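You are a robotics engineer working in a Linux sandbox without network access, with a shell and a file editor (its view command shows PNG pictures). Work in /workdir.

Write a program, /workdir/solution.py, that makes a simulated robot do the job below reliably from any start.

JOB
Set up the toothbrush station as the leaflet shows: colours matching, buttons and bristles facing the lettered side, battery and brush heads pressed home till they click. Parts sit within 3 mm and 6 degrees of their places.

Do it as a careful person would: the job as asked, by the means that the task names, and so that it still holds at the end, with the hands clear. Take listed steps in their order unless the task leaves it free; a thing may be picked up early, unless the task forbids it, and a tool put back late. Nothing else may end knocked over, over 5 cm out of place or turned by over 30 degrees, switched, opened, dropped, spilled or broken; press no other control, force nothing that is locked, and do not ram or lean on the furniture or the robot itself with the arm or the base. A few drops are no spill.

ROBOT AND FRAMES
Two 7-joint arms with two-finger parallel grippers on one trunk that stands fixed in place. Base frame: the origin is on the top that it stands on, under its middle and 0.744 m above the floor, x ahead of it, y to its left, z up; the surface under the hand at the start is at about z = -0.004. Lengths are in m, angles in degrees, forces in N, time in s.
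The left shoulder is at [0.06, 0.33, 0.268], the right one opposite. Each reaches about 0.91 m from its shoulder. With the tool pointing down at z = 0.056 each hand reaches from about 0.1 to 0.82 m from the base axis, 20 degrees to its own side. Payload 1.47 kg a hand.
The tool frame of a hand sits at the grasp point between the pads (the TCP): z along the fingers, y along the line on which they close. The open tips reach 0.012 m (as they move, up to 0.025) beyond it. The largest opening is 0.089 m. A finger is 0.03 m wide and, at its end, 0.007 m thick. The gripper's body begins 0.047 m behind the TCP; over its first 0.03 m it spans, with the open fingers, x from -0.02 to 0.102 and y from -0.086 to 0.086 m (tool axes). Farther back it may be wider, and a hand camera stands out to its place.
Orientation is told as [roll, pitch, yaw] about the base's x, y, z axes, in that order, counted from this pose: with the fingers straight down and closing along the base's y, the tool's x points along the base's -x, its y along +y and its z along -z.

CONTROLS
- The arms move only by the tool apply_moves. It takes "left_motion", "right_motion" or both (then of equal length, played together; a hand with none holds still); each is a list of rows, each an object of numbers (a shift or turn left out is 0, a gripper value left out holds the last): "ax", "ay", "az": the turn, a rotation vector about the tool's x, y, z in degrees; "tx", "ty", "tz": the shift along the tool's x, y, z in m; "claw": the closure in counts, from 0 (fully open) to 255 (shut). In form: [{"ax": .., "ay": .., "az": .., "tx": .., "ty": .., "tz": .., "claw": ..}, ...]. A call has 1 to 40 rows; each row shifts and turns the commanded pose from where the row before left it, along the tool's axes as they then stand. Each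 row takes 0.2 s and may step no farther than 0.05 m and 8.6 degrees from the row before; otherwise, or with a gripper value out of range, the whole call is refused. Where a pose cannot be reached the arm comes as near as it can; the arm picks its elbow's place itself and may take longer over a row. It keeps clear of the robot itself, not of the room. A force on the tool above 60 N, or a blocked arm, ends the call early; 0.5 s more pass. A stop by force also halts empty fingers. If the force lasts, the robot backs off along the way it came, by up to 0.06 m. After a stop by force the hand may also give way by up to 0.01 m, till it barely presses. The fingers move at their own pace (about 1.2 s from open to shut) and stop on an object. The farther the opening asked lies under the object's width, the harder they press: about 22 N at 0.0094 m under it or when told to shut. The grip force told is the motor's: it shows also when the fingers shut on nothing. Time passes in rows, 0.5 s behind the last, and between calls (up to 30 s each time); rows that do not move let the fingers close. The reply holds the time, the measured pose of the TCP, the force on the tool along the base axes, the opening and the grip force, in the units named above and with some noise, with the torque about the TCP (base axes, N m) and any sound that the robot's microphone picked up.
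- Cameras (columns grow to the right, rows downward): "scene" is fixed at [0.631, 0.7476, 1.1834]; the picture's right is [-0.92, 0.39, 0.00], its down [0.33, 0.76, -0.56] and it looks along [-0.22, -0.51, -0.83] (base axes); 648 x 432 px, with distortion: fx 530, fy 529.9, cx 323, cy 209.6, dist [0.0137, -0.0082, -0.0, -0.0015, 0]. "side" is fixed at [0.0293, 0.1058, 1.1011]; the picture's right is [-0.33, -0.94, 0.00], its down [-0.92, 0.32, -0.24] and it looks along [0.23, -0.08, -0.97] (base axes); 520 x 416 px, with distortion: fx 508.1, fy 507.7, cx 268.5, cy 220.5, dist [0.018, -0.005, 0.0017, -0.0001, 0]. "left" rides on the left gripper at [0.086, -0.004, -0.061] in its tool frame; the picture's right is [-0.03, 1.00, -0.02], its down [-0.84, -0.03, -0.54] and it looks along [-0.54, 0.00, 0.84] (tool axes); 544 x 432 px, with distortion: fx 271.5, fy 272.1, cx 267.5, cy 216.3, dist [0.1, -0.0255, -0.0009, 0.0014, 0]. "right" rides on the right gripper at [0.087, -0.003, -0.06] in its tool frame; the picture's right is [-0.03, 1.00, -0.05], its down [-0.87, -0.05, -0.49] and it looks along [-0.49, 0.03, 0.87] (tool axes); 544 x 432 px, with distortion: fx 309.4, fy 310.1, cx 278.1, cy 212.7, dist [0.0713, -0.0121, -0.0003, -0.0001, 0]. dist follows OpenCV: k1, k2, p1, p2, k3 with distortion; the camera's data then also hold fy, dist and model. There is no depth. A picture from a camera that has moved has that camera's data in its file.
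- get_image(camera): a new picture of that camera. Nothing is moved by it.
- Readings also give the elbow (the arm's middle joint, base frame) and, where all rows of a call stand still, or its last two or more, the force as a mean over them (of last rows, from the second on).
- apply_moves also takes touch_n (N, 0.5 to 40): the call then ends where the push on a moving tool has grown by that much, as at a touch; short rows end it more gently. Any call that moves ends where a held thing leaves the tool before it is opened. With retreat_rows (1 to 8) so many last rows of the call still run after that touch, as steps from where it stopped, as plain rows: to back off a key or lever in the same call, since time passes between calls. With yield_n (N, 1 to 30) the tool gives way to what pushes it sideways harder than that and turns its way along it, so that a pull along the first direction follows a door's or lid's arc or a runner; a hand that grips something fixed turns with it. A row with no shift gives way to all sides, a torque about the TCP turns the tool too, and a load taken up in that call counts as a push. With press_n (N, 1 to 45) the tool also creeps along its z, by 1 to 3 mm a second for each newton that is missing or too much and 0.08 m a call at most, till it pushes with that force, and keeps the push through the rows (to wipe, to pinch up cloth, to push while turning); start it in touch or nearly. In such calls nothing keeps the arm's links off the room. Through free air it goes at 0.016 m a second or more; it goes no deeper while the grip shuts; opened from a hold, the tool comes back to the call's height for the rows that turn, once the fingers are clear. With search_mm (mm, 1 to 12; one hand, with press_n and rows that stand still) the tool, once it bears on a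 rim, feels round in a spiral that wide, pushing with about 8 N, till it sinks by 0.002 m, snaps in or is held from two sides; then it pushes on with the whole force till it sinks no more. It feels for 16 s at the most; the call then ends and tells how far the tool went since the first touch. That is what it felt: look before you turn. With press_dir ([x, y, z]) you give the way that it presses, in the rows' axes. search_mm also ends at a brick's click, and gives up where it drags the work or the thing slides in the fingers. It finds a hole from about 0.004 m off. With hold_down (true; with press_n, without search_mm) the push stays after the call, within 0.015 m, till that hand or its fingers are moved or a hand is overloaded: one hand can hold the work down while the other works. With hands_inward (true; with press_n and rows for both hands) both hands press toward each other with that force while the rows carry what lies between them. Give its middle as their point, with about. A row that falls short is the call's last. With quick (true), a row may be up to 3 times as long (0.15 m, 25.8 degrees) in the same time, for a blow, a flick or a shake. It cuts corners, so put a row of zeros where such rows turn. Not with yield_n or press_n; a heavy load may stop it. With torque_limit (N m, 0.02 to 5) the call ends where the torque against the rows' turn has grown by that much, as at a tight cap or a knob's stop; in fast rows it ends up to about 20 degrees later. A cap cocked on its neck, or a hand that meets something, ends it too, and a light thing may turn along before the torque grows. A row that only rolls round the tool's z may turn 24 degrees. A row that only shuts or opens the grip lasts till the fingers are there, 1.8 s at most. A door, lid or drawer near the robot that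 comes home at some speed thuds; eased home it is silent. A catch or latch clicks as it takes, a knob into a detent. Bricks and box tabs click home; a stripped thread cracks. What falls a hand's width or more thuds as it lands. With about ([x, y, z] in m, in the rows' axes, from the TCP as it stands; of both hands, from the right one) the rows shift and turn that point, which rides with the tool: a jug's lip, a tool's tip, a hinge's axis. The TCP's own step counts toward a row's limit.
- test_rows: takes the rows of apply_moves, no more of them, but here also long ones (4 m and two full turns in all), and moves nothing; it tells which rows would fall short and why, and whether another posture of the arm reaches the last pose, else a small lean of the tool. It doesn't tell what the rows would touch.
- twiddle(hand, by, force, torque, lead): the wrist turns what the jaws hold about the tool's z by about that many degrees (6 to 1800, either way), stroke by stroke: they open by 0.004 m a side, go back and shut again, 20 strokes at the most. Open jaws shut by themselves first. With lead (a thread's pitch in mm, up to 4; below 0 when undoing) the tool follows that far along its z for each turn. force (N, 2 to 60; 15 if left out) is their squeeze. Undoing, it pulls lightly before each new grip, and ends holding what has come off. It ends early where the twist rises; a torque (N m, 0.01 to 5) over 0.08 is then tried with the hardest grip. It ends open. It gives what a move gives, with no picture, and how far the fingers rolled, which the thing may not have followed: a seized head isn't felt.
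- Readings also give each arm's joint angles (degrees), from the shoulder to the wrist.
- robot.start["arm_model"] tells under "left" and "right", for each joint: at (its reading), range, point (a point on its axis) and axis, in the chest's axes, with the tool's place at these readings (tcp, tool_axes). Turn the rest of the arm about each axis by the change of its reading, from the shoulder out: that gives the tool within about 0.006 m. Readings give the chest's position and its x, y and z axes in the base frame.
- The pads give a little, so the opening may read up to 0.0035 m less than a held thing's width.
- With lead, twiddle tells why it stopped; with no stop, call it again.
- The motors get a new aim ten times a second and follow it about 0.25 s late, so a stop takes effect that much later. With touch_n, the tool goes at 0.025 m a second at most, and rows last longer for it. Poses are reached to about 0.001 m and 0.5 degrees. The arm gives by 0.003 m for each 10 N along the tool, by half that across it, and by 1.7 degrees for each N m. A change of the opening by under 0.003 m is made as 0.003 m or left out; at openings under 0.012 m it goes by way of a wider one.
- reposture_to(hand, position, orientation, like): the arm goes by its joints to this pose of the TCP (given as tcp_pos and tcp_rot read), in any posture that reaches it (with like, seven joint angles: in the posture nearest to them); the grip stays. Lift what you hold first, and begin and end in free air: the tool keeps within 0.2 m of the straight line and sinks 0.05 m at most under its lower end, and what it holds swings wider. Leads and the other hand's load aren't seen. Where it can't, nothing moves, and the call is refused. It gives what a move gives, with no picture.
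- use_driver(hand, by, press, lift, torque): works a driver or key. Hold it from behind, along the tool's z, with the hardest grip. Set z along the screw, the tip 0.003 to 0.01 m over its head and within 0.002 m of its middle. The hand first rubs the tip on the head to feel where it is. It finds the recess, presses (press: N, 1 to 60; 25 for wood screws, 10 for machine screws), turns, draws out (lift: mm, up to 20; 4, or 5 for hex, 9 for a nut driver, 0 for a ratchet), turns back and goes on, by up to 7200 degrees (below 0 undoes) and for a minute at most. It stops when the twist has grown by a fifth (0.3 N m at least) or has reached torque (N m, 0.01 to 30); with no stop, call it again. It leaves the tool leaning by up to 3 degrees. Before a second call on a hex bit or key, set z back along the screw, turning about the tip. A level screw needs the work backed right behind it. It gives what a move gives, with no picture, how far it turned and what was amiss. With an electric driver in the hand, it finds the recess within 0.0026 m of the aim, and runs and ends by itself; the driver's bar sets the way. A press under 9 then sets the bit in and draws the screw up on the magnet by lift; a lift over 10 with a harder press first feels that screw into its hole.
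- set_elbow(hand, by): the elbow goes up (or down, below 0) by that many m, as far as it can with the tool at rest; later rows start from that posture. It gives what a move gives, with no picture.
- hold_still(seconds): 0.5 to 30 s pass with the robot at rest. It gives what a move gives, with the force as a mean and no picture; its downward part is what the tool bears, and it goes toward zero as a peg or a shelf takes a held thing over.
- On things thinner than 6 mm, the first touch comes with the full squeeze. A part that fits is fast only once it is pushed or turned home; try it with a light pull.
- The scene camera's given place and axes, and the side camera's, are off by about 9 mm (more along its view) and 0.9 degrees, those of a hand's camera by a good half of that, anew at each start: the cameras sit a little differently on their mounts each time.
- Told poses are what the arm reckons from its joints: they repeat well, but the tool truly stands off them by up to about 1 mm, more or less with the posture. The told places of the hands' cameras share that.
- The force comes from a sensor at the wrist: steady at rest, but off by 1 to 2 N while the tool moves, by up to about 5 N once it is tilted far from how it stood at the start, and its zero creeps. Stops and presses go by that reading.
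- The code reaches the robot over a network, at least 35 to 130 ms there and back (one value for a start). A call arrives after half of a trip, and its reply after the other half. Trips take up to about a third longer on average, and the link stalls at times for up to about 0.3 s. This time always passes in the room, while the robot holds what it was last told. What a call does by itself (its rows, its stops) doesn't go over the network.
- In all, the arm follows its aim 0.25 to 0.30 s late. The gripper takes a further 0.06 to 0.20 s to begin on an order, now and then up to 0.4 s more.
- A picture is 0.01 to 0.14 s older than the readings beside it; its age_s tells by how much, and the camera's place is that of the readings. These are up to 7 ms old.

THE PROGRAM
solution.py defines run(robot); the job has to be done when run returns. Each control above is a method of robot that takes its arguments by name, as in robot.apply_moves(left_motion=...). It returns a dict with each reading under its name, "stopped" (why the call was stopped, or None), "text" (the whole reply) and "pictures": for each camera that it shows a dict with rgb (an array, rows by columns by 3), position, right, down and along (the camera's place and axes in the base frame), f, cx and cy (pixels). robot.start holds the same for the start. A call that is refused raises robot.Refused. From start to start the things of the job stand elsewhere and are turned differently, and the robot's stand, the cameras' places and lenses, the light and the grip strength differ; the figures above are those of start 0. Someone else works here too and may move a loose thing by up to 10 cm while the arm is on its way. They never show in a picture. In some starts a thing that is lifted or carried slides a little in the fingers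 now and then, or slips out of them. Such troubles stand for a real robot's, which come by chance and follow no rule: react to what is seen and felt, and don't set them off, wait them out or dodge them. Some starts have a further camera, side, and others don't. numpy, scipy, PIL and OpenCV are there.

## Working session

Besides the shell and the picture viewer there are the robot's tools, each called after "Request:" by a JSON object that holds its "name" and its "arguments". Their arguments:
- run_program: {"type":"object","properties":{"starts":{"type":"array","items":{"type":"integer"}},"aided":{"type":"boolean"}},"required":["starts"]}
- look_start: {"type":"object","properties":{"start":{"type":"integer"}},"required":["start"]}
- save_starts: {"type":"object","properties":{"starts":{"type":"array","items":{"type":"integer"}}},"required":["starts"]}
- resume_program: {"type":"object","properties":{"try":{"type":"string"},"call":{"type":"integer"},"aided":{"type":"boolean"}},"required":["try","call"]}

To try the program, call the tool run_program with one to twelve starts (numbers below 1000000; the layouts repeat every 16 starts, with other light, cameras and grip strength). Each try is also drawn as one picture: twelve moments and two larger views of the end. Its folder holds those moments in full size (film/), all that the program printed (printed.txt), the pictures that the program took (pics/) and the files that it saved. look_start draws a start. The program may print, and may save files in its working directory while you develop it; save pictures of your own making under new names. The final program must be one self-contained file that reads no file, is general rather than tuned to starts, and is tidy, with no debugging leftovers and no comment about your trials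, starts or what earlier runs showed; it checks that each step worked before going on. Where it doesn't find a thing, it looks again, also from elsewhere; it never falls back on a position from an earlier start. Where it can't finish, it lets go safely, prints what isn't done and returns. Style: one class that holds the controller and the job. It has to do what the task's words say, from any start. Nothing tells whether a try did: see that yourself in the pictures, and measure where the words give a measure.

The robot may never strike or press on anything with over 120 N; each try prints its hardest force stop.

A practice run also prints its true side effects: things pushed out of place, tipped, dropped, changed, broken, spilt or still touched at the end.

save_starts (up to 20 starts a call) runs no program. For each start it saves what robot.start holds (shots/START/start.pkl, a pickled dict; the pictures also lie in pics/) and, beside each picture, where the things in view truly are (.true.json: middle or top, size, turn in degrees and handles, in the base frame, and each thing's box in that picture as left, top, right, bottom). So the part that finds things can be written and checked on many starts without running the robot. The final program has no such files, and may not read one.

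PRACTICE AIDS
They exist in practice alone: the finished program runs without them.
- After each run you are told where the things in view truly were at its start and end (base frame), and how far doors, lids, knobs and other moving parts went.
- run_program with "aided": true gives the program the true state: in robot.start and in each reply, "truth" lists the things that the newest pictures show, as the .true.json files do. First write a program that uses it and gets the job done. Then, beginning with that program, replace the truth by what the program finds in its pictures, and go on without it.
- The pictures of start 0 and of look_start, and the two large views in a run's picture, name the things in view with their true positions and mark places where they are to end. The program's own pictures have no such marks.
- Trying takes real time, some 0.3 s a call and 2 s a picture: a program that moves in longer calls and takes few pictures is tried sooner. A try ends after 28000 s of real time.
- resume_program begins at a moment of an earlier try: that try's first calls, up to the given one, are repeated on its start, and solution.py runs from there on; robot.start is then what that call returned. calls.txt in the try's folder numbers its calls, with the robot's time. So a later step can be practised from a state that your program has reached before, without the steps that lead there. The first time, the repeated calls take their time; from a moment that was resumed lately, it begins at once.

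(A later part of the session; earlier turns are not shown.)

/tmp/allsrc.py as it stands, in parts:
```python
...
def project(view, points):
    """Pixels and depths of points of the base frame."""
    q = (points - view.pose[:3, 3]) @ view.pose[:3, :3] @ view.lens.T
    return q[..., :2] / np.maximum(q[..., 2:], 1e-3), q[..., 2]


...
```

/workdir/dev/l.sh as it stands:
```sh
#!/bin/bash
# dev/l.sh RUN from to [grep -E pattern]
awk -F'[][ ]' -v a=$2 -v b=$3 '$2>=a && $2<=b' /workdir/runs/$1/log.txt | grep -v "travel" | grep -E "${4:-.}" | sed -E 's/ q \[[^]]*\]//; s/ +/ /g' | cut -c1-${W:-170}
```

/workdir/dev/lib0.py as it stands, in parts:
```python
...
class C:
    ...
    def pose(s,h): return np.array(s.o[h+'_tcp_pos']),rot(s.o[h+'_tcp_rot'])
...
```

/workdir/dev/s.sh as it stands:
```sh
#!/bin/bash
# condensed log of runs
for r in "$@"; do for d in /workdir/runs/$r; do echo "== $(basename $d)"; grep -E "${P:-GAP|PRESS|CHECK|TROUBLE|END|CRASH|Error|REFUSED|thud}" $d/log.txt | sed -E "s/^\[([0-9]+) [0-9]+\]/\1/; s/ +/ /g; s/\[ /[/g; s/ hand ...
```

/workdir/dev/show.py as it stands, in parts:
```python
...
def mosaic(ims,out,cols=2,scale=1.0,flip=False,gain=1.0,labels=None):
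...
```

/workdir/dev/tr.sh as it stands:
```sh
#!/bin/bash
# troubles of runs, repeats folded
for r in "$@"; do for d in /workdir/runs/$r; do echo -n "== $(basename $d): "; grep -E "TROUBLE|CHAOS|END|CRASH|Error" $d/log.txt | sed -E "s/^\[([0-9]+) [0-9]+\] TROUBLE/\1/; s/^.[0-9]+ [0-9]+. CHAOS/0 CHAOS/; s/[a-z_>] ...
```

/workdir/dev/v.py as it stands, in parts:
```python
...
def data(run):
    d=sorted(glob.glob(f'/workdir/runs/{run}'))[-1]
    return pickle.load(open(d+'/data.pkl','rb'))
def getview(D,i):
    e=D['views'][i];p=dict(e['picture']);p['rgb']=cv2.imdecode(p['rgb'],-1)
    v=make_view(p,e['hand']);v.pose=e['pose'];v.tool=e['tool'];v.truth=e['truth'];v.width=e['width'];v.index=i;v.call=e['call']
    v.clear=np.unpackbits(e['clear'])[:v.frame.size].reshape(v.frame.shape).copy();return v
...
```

Request:
{"name": "run_program", "arguments": {"starts": [16,17,20,21,23,24,25,28], "aided": true}}

```text
start 16: the program ran to its end; ended at 4291 s after 2251 calls; force stops 0; side effects: none; picture: runs/016_start16/film.png
truly, at the start (base frame, m): station base middle [0.304, 0.105, 0.018], turned 156.0 degrees; blue toothbrush handle middle [0.428, 0.335, 0.073], turned -89.0 degrees; blue brush collar middle [0.356, 0.303, 0.0], turned -144.0 degrees; pink toothbrush handle middle [0.3, 0.343, 0.073], turned -93.0 degrees; pink brush collar middle [0.397, 0.239, 0.0], turned -41.0 degrees; green toothbrush handle middle [0.364, 0.388, 0.073], turned -118.0 degrees; green brush collar middle [0.491, 0.422, 0.0], turned 120.0 degrees; floss box middle [0.554, -0.267, 0.018], turned 42.0 degrees; sand timer middle [0.5, 0.016, 0.034], turned -173.0 degrees; rinse cup middle [0.108, -0.197, 0.032], turned -134.0 degrees; brush head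 middle [0.357, -0.095, 0.044], turned -109.0 degrees; brush head middle [0.361, -0.162, 0.044], turned -73.0 degrees; brush head middle [0.346, -0.21, 0.044], turned -86.0 degrees; battery pack middle [0.351, -0.316, 0.007], turned 148.0 degrees; leaflet middle [0.663, 0.107, 0.127], turned -92.0 degrees; laundry detergent middle [0.73, -0.21, 0.138], turned -102.0 degrees
truly, at the end (base frame, m): station base middle [0.304, 0.105, 0.018], turned 156.0 degrees; blue toothbrush handle middle [0.408, 0.085, 0.093], turned 155.0 degrees; blue brush collar middle [0.409, 0.084, 0.148], turned -134.0 degrees; pink toothbrush handle middle [0.357, 0.107, 0.093], turned 155.0 degrees; pink brush collar middle [0.357, 0.106, 0.148], turned -73.0 degrees; green toothbrush handle middle [0.305, 0.129, 0.093], turned 156.0 degrees; green brush collar middle [0.306, 0.129, 0.148], turned 92.0 degrees; floss box middle [0.248, 0.085, 0.039], turned 156.0 degrees; sand timer middle [0.19, 0.112, 0.055], turned -136.0 degrees; rinse cup middle [0.236, 0.157, 0.052], turned 71.0 degrees; brush head middle [0.221, -0.159, 0.034], turned 116.0 degrees; brush head middle [0.476, -0.118, 0.034], turned -86.0 degrees; brush head middle [0.346, -0.21, 0.044], turned -86.0 degrees; battery pack middle [0.356, 0.037, 0.034], turned -24.0 degrees; parts bin middle [0.411, -0.451, 0.064], turned -91.0 degrees; parts bin middle [0.402, 0.636, 0.064], turned -67.0 degrees
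Not done: blue handle's head, pink handle's head, green handle's head (there is no room to take the blue handle's head)

start 17: the program ran to its end; ended at 1296 s after 649 calls; force stops 0; side effects: none; picture: runs/016_start17/film.png
truly, at the start (base frame, m): station base middle [0.22, 0.002, 0.019], turned -130.0 degrees; blue toothbrush handle middle [0.264, 0.232, 0.074], turned -93.0 degrees; blue brush collar middle [0.36, 0.269, 0.001], turned -157.0 degrees; pink toothbrush handle middle [0.391, 0.248, 0.074], turned -61.0 degrees; pink brush collar middle [0.287, 0.19, 0.001], turned 153.0 degrees; green toothbrush handle middle [0.427, 0.399, 0.074], turned -85.0 degrees; green brush collar middle [0.312, 0.286, 0.001], turned 109.0 degrees; floss box middle [0.397, -0.183, 0.019], turned -71.0 degrees; sand timer middle [0.444, -0.17, 0.035], turned -118.0 degrees; rinse cup middle [0.155, -0.212, 0.033], turned 168.0 degrees; brush head middle [0.332, -0.211, 0.045], turned -79.0 degrees; brush head middle [0.343, -0.271, 0.045], turned -72.0 degrees; brush head middle [0.358, -0.299, 0.045], turned -76.0 degrees; battery pack middle [0.454, -0.365, 0.008], turned -140.0 degrees; lid middle [0.666, -0.27, 0.264], turned -71.0 degrees; laundry detergent middle [0.666, -0.27, 0.139], turned -71.0 degrees
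truly, at the end (base frame, m): station base middle [0.22, 0.002, 0.019], turned -130.0 degrees; blue toothbrush handle middle [0.264, 0.232, 0.074], turned -93.0 degrees; blue brush collar middle [0.36, 0.269, 0.001], turned -157.0 degrees; pink toothbrush handle middle [0.391, 0.248, 0.074], turned -61.0 degrees; pink brush collar middle [0.287, 0.19, 0.001], turned 153.0 degrees; green toothbrush handle middle [0.427, 0.399, 0.074], turned -85.0 degrees; green brush collar middle [0.312, 0.286, 0.001], turned 109.0 degrees; floss box middle [0.437, -0.219, 0.005], turned 103.0 degrees; sand timer middle [0.181, -0.106, 0.055], turned -83.0 degrees; rinse cup middle [0.155, -0.212, 0.033], turned 168.0 degrees; brush head middle [0.332, -0.211, 0.045], turned -79.0 degrees; brush head middle [0.343, -0.271, 0.045], turned -72.0 degrees; brush head middle [0.358, -0.299, 0.045], turned -76.0 degrees; battery pack middle [0.3, 0.033, 0.034], turned 50.0 degrees; parts bin middle [0.348, 0.552, 0.062], turned -68.0 degrees; parts bin middle [0.418, -0.522, 0.062], turned -87.0 degrees
Not done: floss, cup, blue handle, pink handle, green handle, blue collar, pink collar, green collar, blue handle's head, pink handle's head, green handle's head (the fingers did not close on the floss)

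start 20: the program ran to its end; ended at 1428 s after 1000 calls; force stops 0; side effects: none; picture: runs/016_start20/film.png
truly, at the start (base frame, m): station base middle [0.242, -0.015, 0.014], turned 165.0 degrees; blue toothbrush handle middle [0.321, 0.237, 0.069], turned -113.0 degrees; blue brush collar middle [0.36, 0.197, -0.004], turned 48.0 degrees; pink toothbrush handle middle [0.431, 0.269, 0.069], turned -84.0 degrees; pink brush collar middle [0.319, 0.163, -0.004], turned 110.0 degrees; green toothbrush handle middle [0.231, 0.163, 0.069], turned -106.0 degrees; green brush collar middle [0.172, 0.205, -0.004], turned -154.0 degrees; floss box middle [0.133, -0.217, 0.014], turned -124.0 degrees; sand timer middle [0.48, -0.152, 0.03], turned 152.0 degrees; rinse cup middle [0.475, 0.09, 0.028], turned 177.0 degrees; brush head middle [0.375, -0.22, 0.041], turned -95.0 degrees; brush head middle [0.369, -0.298, 0.041], turned -90.0 degrees; brush head middle [0.385, -0.335, 0.041], turned -86.0 degrees; battery pack middle [0.511, -0.281, 0.003], turned -49.0 degrees; lid middle [0.699, 0.373, 0.103], turned -62.0 degrees; parts bin middle [0.373, 0.504, 0.058], turned -42.0 degrees
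truly, at the end (base frame, m): station base middle [0.242, -0.015, 0.014], turned 165.0 degrees; blue toothbrush handle middle [0.35, -0.019, 0.09], turned 165.0 degrees; blue brush collar middle [0.36, 0.197, -0.004], turned 48.0 degrees; pink toothbrush handle middle [0.295, -0.004, 0.09], turned 166.0 degrees; pink brush collar middle [0.319, 0.163, -0.004], turned 110.0 degrees; green toothbrush handle middle [0.468, 0.119, 0.004], turned 14.0 degrees; green brush collar middle [0.172, 0.205, -0.004], turned -154.0 degrees; floss box middle [0.19, -0.044, 0.035], turned 165.0 degrees; sand timer middle [0.117, -0.04, 0.052], turned -158.0 degrees; rinse cup middle [0.065, 0.056, 0.016], turned 155.0 degrees; brush head middle [0.375, -0.22, 0.041], turned -95.0 degrees; brush head middle [0.369, -0.298, 0.041], turned -90.0 degrees; brush head middle [0.385, -0.335, 0.041], turned -86.0 degrees; battery pack middle [0.304, -0.075, 0.029], turned -15.0 degrees; parts bin middle [0.373, 0.504, 0.058], turned -42.0 degrees; parts bin middle [0.419, -0.535, 0.058], turned -72.0 degrees
Not done: timer, cup, green handle, blue collar, pink collar, green collar, blue handle's head, pink handle's head, green handle's head (the timer is no longer where it was)

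start 21: the program ran to its end; ended at 1695 s after 989 calls; force stops 0; side effects: none; picture: runs/016_start21/film.png
truly, at the start (base frame, m): station base middle [0.212, -0.05, 0.018], turned -86.0 degrees; blue toothbrush handle middle [0.307, 0.247, 0.075], turned -72.0 degrees; blue brush collar middle [0.434, 0.034, 0.0], turned -152.0 degrees; pink toothbrush handle middle [0.348, 0.143, 0.075], turned -69.0 degrees; pink brush collar middle [0.483, -0.015, 0.0], turned 10.0 degrees; green toothbrush handle middle [0.425, 0.195, 0.075], turned -67.0 degrees; green brush collar middle [0.363, 0.181, 0.0], turned 13.0 degrees; floss box middle [0.127, -0.407, 0.018], turned 125.0 degrees; sand timer middle [0.462, -0.457, 0.035], turned -8.0 degrees; rinse cup middle [0.434, -0.365, 0.032], turned 110.0 degrees; brush head middle [0.356, -0.279, 0.045], turned -88.0 degrees; brush head middle [0.35, -0.336, 0.045], turned -79.0 degrees; brush head middle [0.345, -0.39, 0.045], turned -75.0 degrees; battery pack middle [0.214, -0.352, 0.006], turned 167.0 degrees; leaflet middle [0.634, -0.062, 0.118], turned -85.0 degrees; lid middle [0.669, -0.406, 0.262], turned -112.0 degrees
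truly, at the end (base frame, m): station base middle [0.212, -0.05, 0.018], turned -86.0 degrees; blue toothbrush handle middle [0.179, 0.055, 0.097], turned -86.0 degrees; blue brush collar middle [0.202, 0.017, 0.026], turned 18.0 degrees; pink toothbrush handle middle [0.184, -0.003, 0.097], turned -86.0 degrees; pink brush collar middle [0.483, -0.015, 0.0], turned 10.0 degrees; green toothbrush handle middle [0.188, -0.061, 0.097], turned -83.0 degrees; green brush collar middle [0.363, 0.181, 0.0], turned 13.0 degrees; floss box middle [0.258, -0.091, 0.04], turned -86.0 degrees; sand timer middle [0.261, -0.158, 0.056], turned -86.0 degrees; rinse cup middle [0.197, -0.139, 0.054], turned 109.0 degrees; brush head middle [0.356, -0.279, 0.045], turned -88.0 degrees; brush head middle [0.35, -0.336, 0.045], turned -79.0 degrees; brush head middle [0.345, -0.39, 0.045], turned -75.0 degrees; battery pack middle [0.249, 0.031, 0.034], turned -86.0 degrees; parts bin middle [0.353, 0.492, 0.057], turned -86.0 degrees; parts bin middle [0.394, -0.613, 0.057], turned -78.0 degrees
Not done: blue collar, pink collar, green collar, blue handle's head, pink handle's head, green handle's head (there is no room to take the blue collar)

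start 23: the program ran to its end; ended at 3276 s after 1874 calls; force stops 0; side effects: none; picture: runs/016_start23/film.png
truly, at the start (base frame, m): station base middle [0.279, -0.084, 0.019], turned 177.0 degrees; blue toothbrush handle middle [0.307, 0.197, 0.075], turned -102.0 degrees; blue brush collar middle [0.529, 0.019, 0.001], turned 110.0 degrees; pink toothbrush handle middle [0.276, 0.152, 0.075], turned -99.0 degrees; pink brush collar middle [0.309, 0.087, 0.001], turned 122.0 degrees; green toothbrush handle middle [0.362, 0.168, 0.075], turned -107.0 degrees; green brush collar middle [0.361, 0.337, 0.001], turned 80.0 degrees; floss box middle [0.304, -0.513, 0.019], turned -136.0 degrees; sand timer middle [0.495, -0.054, 0.035], turned -69.0 degrees; rinse cup middle [0.493, -0.345, 0.033], turned 38.0 degrees; brush head middle [0.352, -0.323, 0.046], turned -114.0 degrees; brush head middle [0.322, -0.363, 0.046], turned -87.0 degrees; brush head middle [0.325, -0.405, 0.046], turned -88.0 degrees; battery pack middle [0.165, -0.454, 0.007], turned 133.0 degrees; laundry detergent middle [0.663, -0.473, 0.138], turned -53.0 degrees; leaflet middle [0.665, -0.149, 0.131], turned -95.0 degrees
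truly, at the end (base frame, m): station base middle [0.279, -0.084, 0.019], turned 177.0 degrees; blue toothbrush handle middle [0.385, -0.066, 0.096], turned 177.0 degrees; blue brush collar middle [0.386, -0.067, 0.151], turned 161.0 degrees; pink toothbrush handle middle [0.328, -0.063, 0.096], turned 176.0 degrees; pink brush collar middle [0.328, -0.063, 0.151], turned -20.0 degrees; green toothbrush handle middle [0.27, -0.059, 0.096], turned 175.0 degrees; green brush collar middle [0.27, -0.06, 0.151], turned 34.0 degrees; floss box middle [0.234, -0.123, 0.04], turned 177.0 degrees; sand timer middle [0.166, -0.118, 0.056], turned -102.0 degrees; rinse cup middle [0.194, -0.057, 0.054], turned 87.0 degrees; brush head middle [0.27, -0.057, 0.194], turned 177.0 degrees; brush head middle [0.328, -0.061, 0.194], turned 176.0 degrees; brush head middle [0.385, -0.064, 0.194], turned 177.0 degrees; battery pack middle [0.353, -0.13, 0.035], turned -3.0 degrees; parts bin middle [0.34, -0.651, 0.061], turned -93.0 degrees; parts bin middle [0.454, 0.458, 0.061], turned -94.0 degrees

start 24: the program ran to its end; ended at 867 s after 496 calls; force stops 0; side effects: none; picture: runs/016_start24/film.png
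truly, at the start (base frame, m): station base middle [0.195, 0.073, 0.022], turned 85.0 degrees; blue toothbrush handle middle [0.541, 0.309, 0.078], turned -93.0 degrees; blue brush collar middle [0.443, 0.306, 0.003], turned -16.0 degrees; pink toothbrush handle middle [0.355, 0.089, 0.078], turned -59.0 degrees; pink brush collar middle [0.455, 0.08, 0.003], turned 63.0 degrees; green toothbrush handle middle [0.508, 0.229, 0.078], turned -86.0 degrees; green brush collar middle [0.41, 0.311, 0.003], turned -53.0 degrees; floss box middle [0.368, -0.037, 0.022], turned 80.0 degrees; sand timer middle [0.19, -0.361, 0.038], turned 107.0 degrees; rinse cup middle [0.451, -0.322, 0.036], turned -141.0 degrees; brush head middle [0.334, -0.234, 0.049], turned -96.0 degrees; brush head middle [0.333, -0.283, 0.049], turned -104.0 degrees; brush head middle [0.341, -0.318, 0.049], turned -80.0 degrees; battery pack middle [0.393, -0.371, 0.01], turned -45.0 degrees; lid middle [0.676, -0.394, 0.266], turned -134.0 degrees; laundry detergent middle [0.676, -0.394, 0.141], turned -134.0 degrees
truly, at the end (base frame, m): station base middle [0.195, 0.072, 0.022], turned 85.0 degrees; blue toothbrush handle middle [0.541, 0.309, 0.078], turned -93.0 degrees; blue brush collar middle [0.443, 0.306, 0.003], turned -16.0 degrees; pink toothbrush handle middle [0.355, 0.089, 0.078], turned -59.0 degrees; pink brush collar middle [0.455, 0.08, 0.003], turned 63.0 degrees; green toothbrush handle middle [0.508, 0.229, 0.078], turned -86.0 degrees; green brush collar middle [0.41, 0.311, 0.003], turned -53.0 degrees; floss box middle [0.368, -0.037, 0.022], turned 80.0 degrees; sand timer middle [0.137, -0.323, 0.01], turned -175.0 degrees; rinse cup middle [0.38, -0.098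, 0.024], turned -41.0 degrees; brush head middle [0.334, -0.234, 0.049], turned -96.0 degrees; brush head middle [0.333, -0.283, 0.049], turned -104.0 degrees; brush head middle [0.341, -0.318, 0.049], turned -80.0 degrees; battery pack middle [0.146, -0.002, 0.037], turned 85.0 degrees; parts bin middle [0.353, -0.498, 0.061], turned -113.0 degrees; parts bin middle [0.455, 0.557, 0.061], turned -91.0 degrees
Not done: timer, floss, cup, blue handle, pink handle, green handle, blue collar, pink collar, green collar, blue handle's head, pink handle's head, green handle's head (there is no room to take the timer)

start 25: the program ran to its end; ended at 1857 s after 1074 calls; force stops 0; side effects: none; picture: runs/016_start25/film.png
truly, at the start (base frame, m): station base middle [0.299, -0.064, 0.013], turned -1.0 degrees; blue toothbrush handle middle [0.373, 0.254, 0.067], turned -55.0 degrees; blue brush collar middle [0.487, 0.028, -0.005], turned 136.0 degrees; pink toothbrush handle middle [0.331, 0.181, 0.067], turned -115.0 degrees; pink brush collar middle [0.359, 0.354, -0.005], turned 28.0 degrees; green toothbrush handle middle [0.241, 0.209, 0.067], turned -116.0 degrees; green brush collar middle [0.312, 0.394, -0.005], turned 148.0 degrees; floss box middle [0.508, -0.315, 0.013], turned -60.0 degrees; sand timer middle [0.33, 0.115, 0.028], turned 95.0 degrees; rinse cup middle [0.385, -0.297, 0.026], turned -16.0 degrees; brush head middle [0.303, -0.243, 0.039], turned -107.0 degrees; brush head middle [0.295, -0.29, 0.039], turned -85.0 degrees; brush head middle [0.29, -0.347, 0.039], turned -91.0 degrees; battery pack middle [0.347, -0.452, 0.001], turned 122.0 degrees; lid middle [0.61, -0.439, 0.258], turned -70.0 degrees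; lid middle [0.693, 0.274, 0.104], turned -108.0 degrees
truly, at the end (base frame, m): station base middle [0.299, -0.064, 0.013], turned -1.0 degrees; blue toothbrush handle middle [0.197, -0.085, 0.087], turned -1.0 degrees; blue brush collar middle [0.197, -0.085, 0.141], turned 105.0 degrees; pink toothbrush handle middle [0.252, -0.086, 0.087], turned 2.0 degrees; pink brush collar middle [0.253, -0.086, 0.141], turned -35.0 degrees; green toothbrush handle middle [0.308, -0.087, 0.087], turned -1.0 degrees; green brush collar middle [0.308, -0.087, 0.141], turned 132.0 degrees; floss box middle [0.342, -0.023, 0.033], turned 179.0 degrees; sand timer middle [0.407, -0.027, 0.049], turned 94.0 degrees; rinse cup middle [0.383, -0.085, 0.047], turned 12.0 degrees; brush head middle [0.252, -0.088, 0.182], turned -2.0 degrees; brush head middle [0.197, -0.087, 0.182], turned 0.0 degrees; brush head middle [0.308, -0.089, 0.183], turned -1.0 degrees; battery pack middle [0.225, -0.022, 0.027], turned 179.0 degrees; parts bin middle [0.307, -0.587, 0.058], turned -97.0 degrees; lid middle [0.61, -0.439, 0.258], turned -70.0 degrees

start 28: the program ran to its end; ended at 1580 s after 797 calls; force stops 0; side effects: collar pink was dropped, not set down; picture: runs/016_start28/film.png
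truly, at the start (base frame, m): station base middle [0.198, -0.037, 0.022], turned 73.0 degrees; blue toothbrush handle middle [0.272, 0.167, 0.08], turned -82.0 degrees; blue brush collar middle [0.427, 0.175, 0.003], turned 92.0 degrees; pink toothbrush handle middle [0.349, 0.083, 0.08], turned -88.0 degrees; pink brush collar middle [0.355, 0.221, 0.003], turned 83.0 degrees; green toothbrush handle middle [0.277, 0.247, 0.08], turned -110.0 degrees; green brush collar middle [0.114, 0.172, 0.003], turned -53.0 degrees; floss box middle [0.49, -0.131, 0.022], turned 163.0 degrees; sand timer middle [0.31, -0.119, 0.039], turned 40.0 degrees; rinse cup middle [0.475, -0.364, 0.036], turned 149.0 degrees; brush head middle [0.356, -0.325, 0.049], turned -85.0 degrees; brush head middle [0.358, -0.355, 0.049], turned -78.0 degrees; brush head middle [0.347, -0.407, 0.049], turned -79.0 degrees; battery pack middle [0.453, -0.081, 0.01], turned 32.0 degrees; leaflet middle [0.647, -0.073, 0.135], turned -85.0 degrees; lid middle [0.694, -0.406, 0.265], turned -107.0 degrees
truly, at the end (base frame, m): station base middle [0.198, -0.037, 0.022], turned 73.0 degrees; blue toothbrush handle middle [0.189, -0.15, 0.102], turned 72.0 degrees; blue brush collar middle [0.189, -0.149, 0.159], turned 45.0 degrees; pink toothbrush handle middle [0.207, -0.092, 0.102], turned 74.0 degrees; pink brush collar middle [0.298, 0.014, 0.008], turned 165.0 degrees; green toothbrush handle middle [0.224, -0.035, 0.102], turned 75.0 degrees; green brush collar middle [0.114, 0.172, 0.003], turned -53.0 degrees; floss box middle [0.169, 0.019, 0.044], turned 73.0 degrees; sand timer middle [0.191, 0.085, 0.061], turned 67.0 degrees; rinse cup middle [0.245, 0.043, 0.058], turned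 -138.0 degrees; brush head middle [0.356, -0.325, 0.049], turned -85.0 degrees; brush head middle [0.358, -0.355, 0.049], turned -78.0 degrees; brush head middle [0.347, -0.407, 0.049], turned -79.0 degrees; battery pack middle [0.132, -0.1, 0.039], turned -107.0 degrees; parts bin middle [0.363, 0.459, 0.058], turned -89.0 degrees; parts bin middle [0.408, -0.652, 0.058], turned -89.0 degrees
Not done: pink collar, green collar, blue handle's head, pink handle's head, green handle's head (there is no room to take the pink collar)
```

```bash
cd /workdir; sed -i 's/TROUBLE|END/TROUBLE|CHAOS|END/; s/s\/attempt>/s\/^.[0-9]+ [0-9]+. CHAOS\/0 CHAOS\/; s\/[a-z_>]*check_grip\/\/; s\/attempt>/' dev/tr.sh; dev/tr.sh '016_*'
```

```text
== 016_start16:  | 0 CHAOS battery 13 24 | 178 battery slipped  | 0 CHAOS floss 12 17 | 347 floss slipped  | 434 fingers did not close on floss set_aside>take>seize(x4) | 0 CHAOS cup 5 12 | 607 cup slipped  | 0 CHAOS blue handle 15 19 | 739 blue handle slipped  | 0 CHAOS pink handle 4 19 | 883 pink handle slipped  | 0 CHAOS blue collar 6 10 | 1124 blue collar slipped  | 0 CHAOS green collar 7 14 | 1302 green collar slipped  | 1477 blue-head is not in sight locate | 1545 blue-head slipped  | 0 CHAOS blue-head 0 13 | 1639 blue-head slipped  | 1762 no room to take blue-head set_aside | 1874 STOP set_aside>take>seize>go(x9) | 2149 no room to take blue-head set_aside(x2) | [2251 4290] END real 6048 cpu 2389 
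== 016_start17:  | 0 CHAOS floss 9 10 | 284 floss slipped  | 347 floss moved set_aside>take>seize(x11) | 536 fingers did not close on floss set_aside>take>seize(x4) | [649 1296] END real 2452 cpu 688 
== 016_start20:  | 0 CHAOS floss 10 13 | 259 floss slipped  | 0 CHAOS green handle 2 16 | 489 green handle slipped  | 629 timer moved take>seize(x16) | [1000 1428] END real 2277 cpu 516 
== 016_start21:  | 120 battery moved set_aside>take>seize | 0 CHAOS timer 10 13 | 271 timer slipped  | 0 CHAOS cup 0 12 | 427 cup slipped  | 0 CHAOS green handle 3 13 | 631 green handle slipped  | 0 CHAOS blue collar 8 11 | 789 blue collar slipped  | 824 no room to take blue collar recover>set_aside(x19) | [989 1694] END real 2948 cpu 820 
== 016_start23:  | 0 CHAOS cup 2 14 | 391 cup slipped  | 0 CHAOS pink handle 11 15 | 566 pink handle slipped  | 0 CHAOS blue collar 7 8 | 752 blue collar slipped  | 0 CHAOS pink collar 6 8 | 1074 pink collar slipped  | 0 CHAOS blue-head 19 38 | 1305 blue-head slipped  | 0 CHAOS pink-head 22 39 | 1442 pink-head slipped  | 0 CHAOS green-head 2 7 | 1652 green-head slipped (x2) | [1874 3276] END real 4442 cpu 1268 
== 016_start24:  | 0 CHAOS cup 2 9 | 170 cup slipped  | 0 CHAOS timer 6 21 | 305 timer slipped  | 340 no room to take timer set_aside(x18) | [496 867] END real 1713 cpu 434 
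== 016_start25:  | 0 CHAOS floss 10 12 | 277 floss slipped  | 332 fingers did not close on floss set_aside>take>seize(x5) | 0 CHAOS green-head 0 17 | 892 green-head slipped  | [1074 1857] END real 2843 cpu 636 
== 016_start28:  | 0 CHAOS battery 9 10 | 147 battery slipped (x2) | 0 CHAOS pink collar 9 14 | 601 pink collar slipped  | 620 no room to take pink collar recover>set_aside(x3) | 657 fingers did not close on pink collar recover>set_aside>take>seize | 668 no room to take pink collar recover>set_aside(x15) | [797 1580] END real 2839 cpu 809 
```

```bash
cd /workdir && W=175 dev/l.sh 016_start17 284 362 "truth|search floss|fit .* floss|PLAN|gripped"; W=175 dev/l.sh 016_start17 528 537 "truth|search floss|fit .* floss|PLAN|gripped|touch_n"; echo; W=175 dev/l.sh 016_start25 318 346 "truth|search floss|fit .* floss|PLAN|gripped|touch_n"; P="PLAN floss|gripped 0.03|truth floss" dev/s.sh 016_start16; echo; W=175 dev/l.sh 016_start20 478 645 "truth|search (green handle .[0-9]|timer|cup)|CHECK|PLAN|gripped|thud"
```

```text
[291 490] truth floss box [0.377, -0.02, 0.005] -35.0 90
[295 494] search floss [47, 48] 0.72 None
[303 502] search floss [49, 50] 1.06 [ 0.3961 -0.0367 0.0053] yaw 55.9 lean 90.0
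[311 510] search floss [51, 52] 0.91 [ 0.364 -0.0075 0.0053] yaw -124.9 lean 90.0
[341 542] search floss [58, 59] 0.9 [ 0.399 -0.032 0.0053] yaw 55.1 lean 90.0
[343 542] PLAN floss cost 1.2 pitch 0 spin -30 open 0.054 [ 0.2649 -0.1352 0.0053] yaw -44.9 lean 90.0
[347 574] fit 63 floss [60] q 0.27 sh 1.00 d [-0. -0.9 0. ] [0. 1.4 0. ] [ 0.399 -0.033 0.0053] yaw 53.7 lean 90.0
[358 585] search floss [61, 62] 0.91 [ 0.3991 -0.0322 0.0053] yaw 55.0 lean 90.0
[360 585] PLAN floss cost 1.2 pitch 0 spin 15 open 0.054 [ 0.2648 -0.1352 0.0053] yaw -45.0 lean 90.0
[528 997] search floss [91, 92] 0.9 [ 0.3991 -0.0322 0.0053] yaw 54.9 lean 90.0
[530 997] PLAN floss cost 1.2 pitch 0 spin -3 open 0.054 [ 0.2648 -0.1351 0.0053] yaw -45.1 lean 90.0
[534 1030] fit 84 floss [93] q 0.31 sh 1.00 d [-0.3 -0.9 0. ] [0. 0.9 0. ] [ 0.3989 -0.033 0.0053] yaw 53.9 lean 90.0
[535 1032] . apply r 2 {'touch_n': 6} [0.3815, -0.0214, 0.0253] [0.1, -0.1, -36.1] F [-0.7, -0.8, -0.3] w 0.055 
[536 1034] gripped 0.0364 0.0433

[324 516] search floss [56, 57] 0.9 [ 0.4737 -0.0945 0.0003] yaw -112.6 lean 90.0
[326 516] PLAN floss cost 3.5 pitch 0 spin 2 open 0.054 [0.259 0.0809 0.0003] yaw -92.6 lean 90.0
[330 542] fit 56 floss [58] q 0.35 sh 1.00 d [ 0. -0.5 0. ] [ 0. -0.7 -0. ] [ 0.4737 -0.095 0.0003] yaw -111.8 lean 90.0
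[331 544] . apply r 2 {'touch_n': 6} [0.4931, -0.1031, 0.0209] [-0.2, 0.0, -21.9] F [0.0, 0.5, 0.1] w 0.054 
[332 546] gripped 0.0358 0.0428
[339 553] truth floss box [0.496, -0.104, -0.001] -22.0 90
[343 556] search floss [59, 60] 0.97 [ 0.4722 -0.0988 0.0003] yaw -112.3 lean 90.0
[345 556] PLAN floss cost 3.2 pitch -15 spin -24 open 0.054 [0.259 0.0808 0.0003] yaw -92.3 lean 90.0
== 016_start16
7 truth floss box [0.554, -0.267, 0.018] 42.0 0|338 PLAN floss cost 0.3 pitch 0 spin 90 open 0.032 [0.2483 0.0838 0.0177] yaw 156.2 lean 0.0|354 truth floss box [0.393, -0.054, 0.004] -141.0 90|402 PLAN floss cost 1.3 pitch -15 spin 111 open 0.054 [0.1789 -0.0634 0.0042] yaw -80.8 lean 90.0|413 truth floss box [0.2, -0.06, 0.05] 99.0 90|422 truth floss box [0.2, -0.06, 0.004] 99.0 90|428 PLAN floss cost 6.4 pitch -30 spin -5 open 0.054 [0.18 -0.04 -0.003] yaw 108.8 lean 0.0|434 gripped 0.0363 0.0432|441 truth floss box [0.202, -0.06, 0.004] 99.0 90|447 PLAN floss cost 6.1 pitch -30 spin -140 open 0.054 [0.18 -0.04 -0.003] yaw 89.6 lean 0.0|453 gripped 0.0363 0.0432|460 truth floss box [0.199, -0.06, 0.004] 100.0 90|466 PLAN floss cost 11.6 pitch 53 spin 42 open 0.054 [0.18 -0.04 -0.003] yaw 49.9 lean 0.0|472 gripped 0.0363 0.0432|479 truth floss box [0.195, -0.06, 0.004] 100.0 90|485 PLAN floss cost 0.8 pitch 0 spin -164 open 0.054 [0.1696 -0.0214 0.0042] yaw -150.8 lean 90.0|491 gripped 0.0363 0.0432|498 truth floss box [0.198, -0.06, 0.004] 99.0 90|504 PLAN floss cost 0.8 pitch 0 spin 131 open 0.054 [0.1694 -0.0215 0.0042] yaw -150.1 lean 90.0|515 truth floss box [0.183, -0.038, 0.049] 120.0 90|524 truth floss box [0.182, -0.039, 0.004] 120.0 90|530 PLAN floss cost 8.7 pitch 53 spin -166 open 0.054 [0.18 -0.06 -0.003] yaw 19.8 lean 0.0|536 gripped 0.0363 0.0376|541 truth floss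 box [0.179, -0.059, 0.063] -160.0 0|550 truth floss box [0.18, -0.06, 0.018] -160.0 0|556 PLAN floss cost 0.3 pitch 0 spin -90 open 0.032 [0.2486 0.0841 0.0177] yaw -23.7 lean 0.0|567 truth floss box [0.249, 0.084, 0.061] 156.0 0|578 truth floss box [0.248, 0.085, 0.039] 156.0 0|

[478 750] PLAN green handle cost 2.3 pitch 15 spin -60 open 0.043 [0.239 0.0114 0.0129] yaw 164.7 lean 0.0
[486 773] gripped 0.0252 0.0224
[489 777] . apply l 11 [0.238, 0.1221, 0.3088] [0.1, 15.2, -84.1] F [-0.6, 0.2, -0.9] w 0.0 {'stopped': 'chaos', 'heard': 'thud'}
[497 788] truth green toothbrush handle [0.225, 0.11, 0.012] -16.0 84
[497 788] truth sand timer [0.118, -0.039, 0.052] -158.0 31
[497 788] truth rinse cup [0.065, 0.056, 0.016] 155.0 86
[503 794] search green handle [81, 82] 1.2 [0.2775 0.1662 0.0052] yaw -23.8 lean 85.5
[505 794] PLAN green handle cost 1.5 pitch 0 spin 90 open 0.043 [0.444 0.1927 0.0046] yaw 16.1 lean 90.0
[511 832] gripped 0.0252 0.0238
[516 848] truth green toothbrush handle [0.466, 0.118, 0.051] 24.0 88
[516 848] truth laundry pod tub [0.699, 0.373, 0.048] -62.0 0
[525 859] truth green toothbrush handle [0.468, 0.119, 0.004] 14.0 91
[529 863] search green handle [85, 86] 1.12 [0.4469 0.1931 0.0046] yaw 16.1 lean 90.0
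[551 886] CHECK timer 0.11 [0.8 0.2 9.7] 0.3 0.0
[559 892] CHECK timer 0.03 [0.7 0.8 0.4] 0.2 -0.0
[567 900] CHECK floss 0.82 [ 0.3 -1.2 -0.3] 0.1 -0.9
[575 906] CHECK cup 0.24 [ 3.7 0.8 -1.8] 0.4 -0.0
[583 913] CHECK cup 0.24 [ 2.7 1.9 -2.9] 0.4 0.0
[591 923] CHECK blue handle 0.68 [ 0.6 -0.2 -0.3] 0.2 0.1
[599 930] CHECK pink handle 0.67 [ 0.6 0.2 -0.3] 0.2 0.5
[607 938] search timer [104, 105] 0.72 None
[615 948] search timer [106, 107] 0.84 [ 0.111 -0.0551 0.0129] yaw 0.0 lean 0.0
[623 958] search timer [108, 109] 0.78 [ 0.1089 -0.0551 0.0129] yaw 0.0 lean 0.0
[625 958] PLAN timer cost 0.4 pitch 0 spin 150 open 0.039 [ 0.1257 -0.024 0.0129] yaw -0.2 lean 0.0
[640 982] search timer [111, 112] 0.72 [ 0.1092 -0.0545 0.0129] yaw 0.0 lean 0.0
[642 982] PLAN timer cost 0.4 pitch 0 spin 150 open 0.039 [ 0.1257 -0.024 0.0129] yaw -0.2 lean 0.0
```

```bash
cd /workdir && W=150 dev/l.sh 016_start16 1440 1876 "truth brush|search blue|PLAN|gripped|TROUB|touch_n.*TOUCH" | sed "s/ handle's head/-head/"; python dev/v.py 016_start28 views $(grep -E "search pink collar" runs/016_start28/log.txt | grep -oE "\[[0-9]+, [0-9]+\]" | tr -d '[],' | awk 'NR==3||NR==9{print $1}'); W=150 dev/l.sh 016_start28 601 670 "truth pink|search pink c|PLAN|gripped"
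```

```text
[1441 2329] search blue-head [257, 258] 0.85 None
[1449 2334] search blue-head [259, 260] 0.85 None
[1477 2363] search blue-head [261, 262, 263, 264, 265, 266, 267, 268] 0.85 None
[1477 2363] TROUBLE the blue-head is not in sight attempt>step>move_on>locate
[1510 2402] search blue-head [269, 270, 271, 272, 273, 274, 275, 276] 1.24 [ 0.3971 -0.1502 0.0128] yaw 54.1 lean 90.0
[1520 2420] search blue-head [277, 278] 1.23 [ 0.4576 -0.2226 0.0128] yaw 170.1 lean 90.0
[1528 2431] search blue-head [279, 280] 1.19 [ 0.3977 -0.15 0.0128] yaw 55.5 lean 90.0
[1536 2438] search blue-head [281, 282] 1.16 [ 0.3973 -0.1501 0.0127] yaw -2.3 lean 90.0
[1538 2438] PLAN blue-head cost 6.8 pitch -30 spin 90 open 0.023 [ 0.22 -0.0619 -0.003 ] yaw -174.5 lean 0.0
[1544 2483] gripped 0.0142 0.0108
[1545 2484] TROUBLE the blue-head slipped out of the fingers attempt>step>move_on>set_aside>take>go>follow>arrived>check_grip
[1552 2496] truth brush head [0.353, -0.126, 0.013] 26.0 94
[1556 2500] search blue-head [284, 285] 1.42 [ 0.4564 -0.2223 0.0022] yaw 168.4 lean 89.0
[1564 2511] search blue-head [286, 287] 1.18 [ 0.3688 -0.1582 0.0142] yaw 26.5 lean 93.8
[1572 2520] search blue-head [288, 289] 1.13 [ 0.4568 -0.2179 0.0092] yaw 94.3 lean 92.9
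[1580 2538] search blue-head [290, 291] 1.17 [ 0.3691 -0.1585 0.0142] yaw 26.8 lean 94.4
[1588 2547] search blue-head [292, 293] 1.08 [ 0.4406 -0.2816 0.0034] yaw 4.7 lean 90.0
[1596 2571] search blue-head [294, 295] 1.15 [ 0.4561 -0.224 0.0034] yaw 81.2 lean 93.0
[1604 2580] search blue-head [296, 297] 1.12 [ 0.4564 -0.2219 0.0049] yaw -11.0 lean 93.1
[1612 2590] search blue-head [298, 299] 1.16 [ 0.3691 -0.1586 0.0142] yaw 26.5 lean 93.6
[1620 2598] search blue-head [300, 301] 1.05 [ 0.4568 -0.2184 0.0089] yaw 49.0 lean 93.0
[1628 2613] search blue-head [302, 303] 1.22 [ 0.4563 -0.2226 0.0038] yaw 28.6 lean 91.7
[1630 2613] PLAN blue-head cost 0.5 pitch 0 spin -90 open 0.033 [ 0.4453 -0.1048 0.0033] yaw 68.6 lean 90.0
[1636 2645] gripped 0.0151 0.0112
[1646 2659] truth brush head [0.444, -0.247, 0.002] -8.0 91
[1650 2663] search blue-head [305, 306] 1.23 [ 0.3691 -0.1591 0.014 ] yaw 26.2 lean 93.7
[1658 2673] search blue-head [307, 308] 1.15 [ 0.3694 -0.1592 0.0134] yaw 26.2 lean 93.4
[1666 2692] search blue-head [309, 310] 1.11 [ 0.455 -0.206 0.0055] yaw 74.3 lean 89.0
[1674 2705] search blue-head [311, 312] 1.2 [ 0.4536 -0.2116 0.0026] yaw 22.8 lean 91.7
[1676 2705] PLAN blue-head cost 3.0 pitch -15 spin -90 open 0.033 [ 0.4538 -0.0933 0.0033] yaw 46.3 lean 90.0
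[1682 2739] gripped 0.0151 0.0136
[1687 2746] truth brush head [0.481, -0.12, 0.049] 47.0 89
[1689 2751] . apply r 12 {'touch_n': 2.5} [0.4857, -0.1243, 0.0248] [0.1, -15.1, -43.8] F [0.9, 0.4, -0.8] w 0.0136 {'stopped': "stopped in row 12 (ri
[1696 2758] truth brush head [0.48, -0.12, 0.002] 58.0 91
[1700 2762] search blue-head [315, 316] 1.12 [ 0.4506 -0.0961 0.0031] yaw -97.3 lean 91.7
[1702 2762] PLAN blue-head cost 3.9 pitch -30 spin -90 open 0.033 [ 0.478 -0.12 -0.003] yaw 86.2 lean 0.0
[1708 2802] gripped 0.0151 0.0092
[1713 2812] truth brush head [0.476, -0.12, 0.08] -84.0 1
[1715 2816] . apply r 12 {'touch_n': 2.5} [0.481, -0.0963, 0.0438] [-0.2, 56.1, 83.0] F [1.1, 0.7, -0.4] w 0.0092 {'stopped': "stopped in row 10 (righ
[1722 2824] truth brush head [0.476, -0.118, 0.034] -86.0 0
[1722 2824] truth brush head [0.346, -0.21, 0.044] -86.0 0
[1726 2828] search blue-head [319, 320] 0.91 [0.4494 0.0549 0.0195] yaw -29.9 lean 93.9
[1734 2865] search blue-head [321, 322] 0.97 [0.5742 0.0843 0.0034] yaw 2.5 lean 90.0
[1746 2910] search blue-head [323, 324] 0.96 [0.5692 0.1259 0.0034] yaw 162.2 lean 90.0
[1754 2936] search blue-head [325, 326] 0.99 [0.4187 0.1258 0.0241] yaw -84.4 lean 90.0
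[1762 2966] search blue-head [327, 328] 0.98 [0.4277 0.1339 0.0228] yaw -119.0 lean 77.7
[1762 2966] TROUBLE there is no room to take the blue-head attempt>step>move_on>set_aside
[1771 3004] search blue-head [329, 330] 1.01 [0.5667 0.0549 0.0128] yaw 3.3 lean 90.0
[1779 3048] search blue-head [331, 332] 0.99 [0.574 0.2201 0.0166] yaw -8.1 lean 90.0
[1787 3082] search blue-head [333, 334] 1.18 [0.6739 0.2767 0.0166] yaw -64.4 lean 90.0
[1795 3098] search blue-head [335, 336] 0.87 [0.5821 0.251 0.0128] yaw 5.5 lean 90.0
[1803 3122] search blue-head [337, 338] 1.04 [0.5683 0.0465 0.0034] yaw -178.4 lean 90.0
[1811 3147] search blue-head [339, 340] 1.08 [ 0.4779 -0.1162 -0.003 ] yaw -81.6 lean 0.0
[1823 3191] search blue-head [341, 342] 1.2 [ 0.3692 -0.1598 0.0144] yaw 26.1 lean 93.5
[1855 3250] search blue-head [343, 344, 345, 346, 347, 348, 349, 350] 1.22 [ 0.3696 -0.1593 0.0132] yaw 26.5 lean 91.9
[1867 3294] search blue-head [351, 352] 1.15 [ 0.3691 -0.1592 0.0132] yaw 26.2 lean 92.9
[1869 3294] PLAN blue-head cost 5.5 pitch -30 spin -90 open 0.02 [ 0.218 -0.06 -0.003] yaw 80.0 lean 0.0
[1874 3333] . apply r 2 {'touch_n': 6} [0.3493, -0.1165, 0.0471] [0.2, -32.6, -64.5] F [3.2, 2.5, -1.2] w 0.0204 {'stopped': "stopped in row 2 (right 
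[1874 3333] TROUBLE the hand was stopped on its way attempt>step>move_on>set_aside>take>seize>go
[608 1065] truth pink brush collar [0.296, 0.014, 0.008] -150.0 90
[612 1070] search pink collar [99, 100] 1.39 [0.2984 0.0099 0.0089] yaw 29.1 lean 90.0
[620 1078] search pink collar [101, 102] 1.39 [0.2987 0.0102 0.0089] yaw 29.1 lean 90.0
[629 1109] search pink collar [103, 104] 1.39 [0.2983 0.0104 0.0089] yaw 29.3 lean 90.0
[638 1136] search pink collar [105, 106] 1.38 [0.2945 0.0171 0.0089] yaw -149.8 lean 90.0
[647 1164] search pink collar [107, 108] 1.04 [ 0.2929 0.0172 -0.0004] yaw -0.0 lean 0.0
[649 1164] PLAN pink collar cost 12.5 pitch 0 spin 75 open 0.036 [ 0.4001 -0.06 -0.0004] yaw -0.0 lean 0.0
[657 1205] gripped 0.0185 0.0081
[664 1212] truth pink brush collar [0.298, 0.014, 0.008] 165.0 90
[668 1218] search pink collar [110, 111] 1.35 [0.2976 0.0098 0.0089] yaw -14.9 lean 90.0
```

View /workdir/viz/v.png

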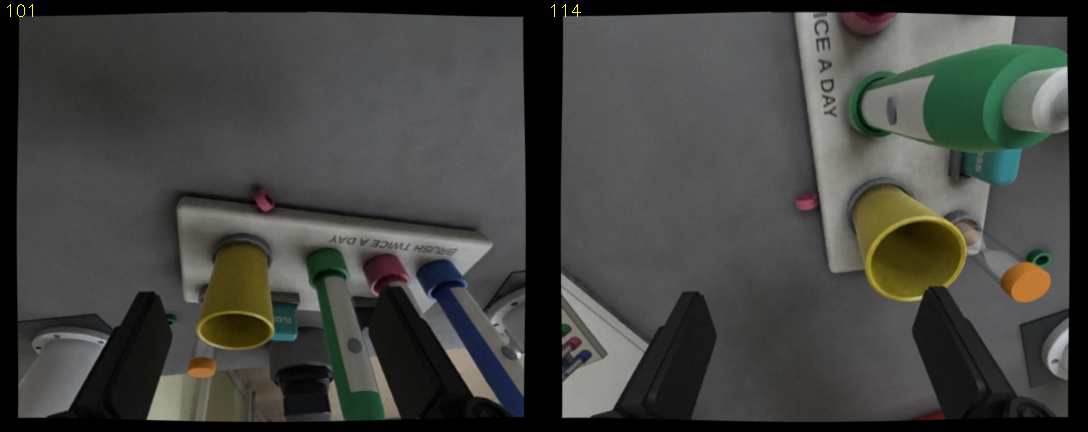

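```bash
cd /workdir/dev && cat > t44.py <<'E'
from job import *
ims=[];lab=[]
for run,ids in (('016_start16',(284,285,287,291,303,311,315,316,319)),('016_start23',None),('016_start25',None)):
    D=data(run);n=0
    for i in ids or range(len(D['views'])):
        T=[x for x in D['views'][i]['truth'] if 'head' in x['name'] and (x['tilt']>30 or x['centre'][2]<0.036)]
        if not T: continue
        v=getview(D,i);x=min(T,key=lambda x:np.linalg.norm(x['centre']-v.pose[:3,3]));d=np.linalg.norm(x['centre']-v.pose[:3,3])
        if not ids:
            n+=1
            if not 0.16<d<0.23 or n%3: continue
        u,w=project(v,np.array(x['centre']))[0]
        ims.append(cv2.resize(cv2.getRectSubPix(v.image,(150,150),(float(u),float(w))),None,fx=1.6,fy=1.6,interpolation=cv2.INTER_CUBIC));lab.append(f"{run[-2:]}/{i}")
mosaic(ims[:20],'/workdir/viz/v.png',cols=5,labels=lab,gain=1.3)
E
python t44.py
```

```text
(no output)
```

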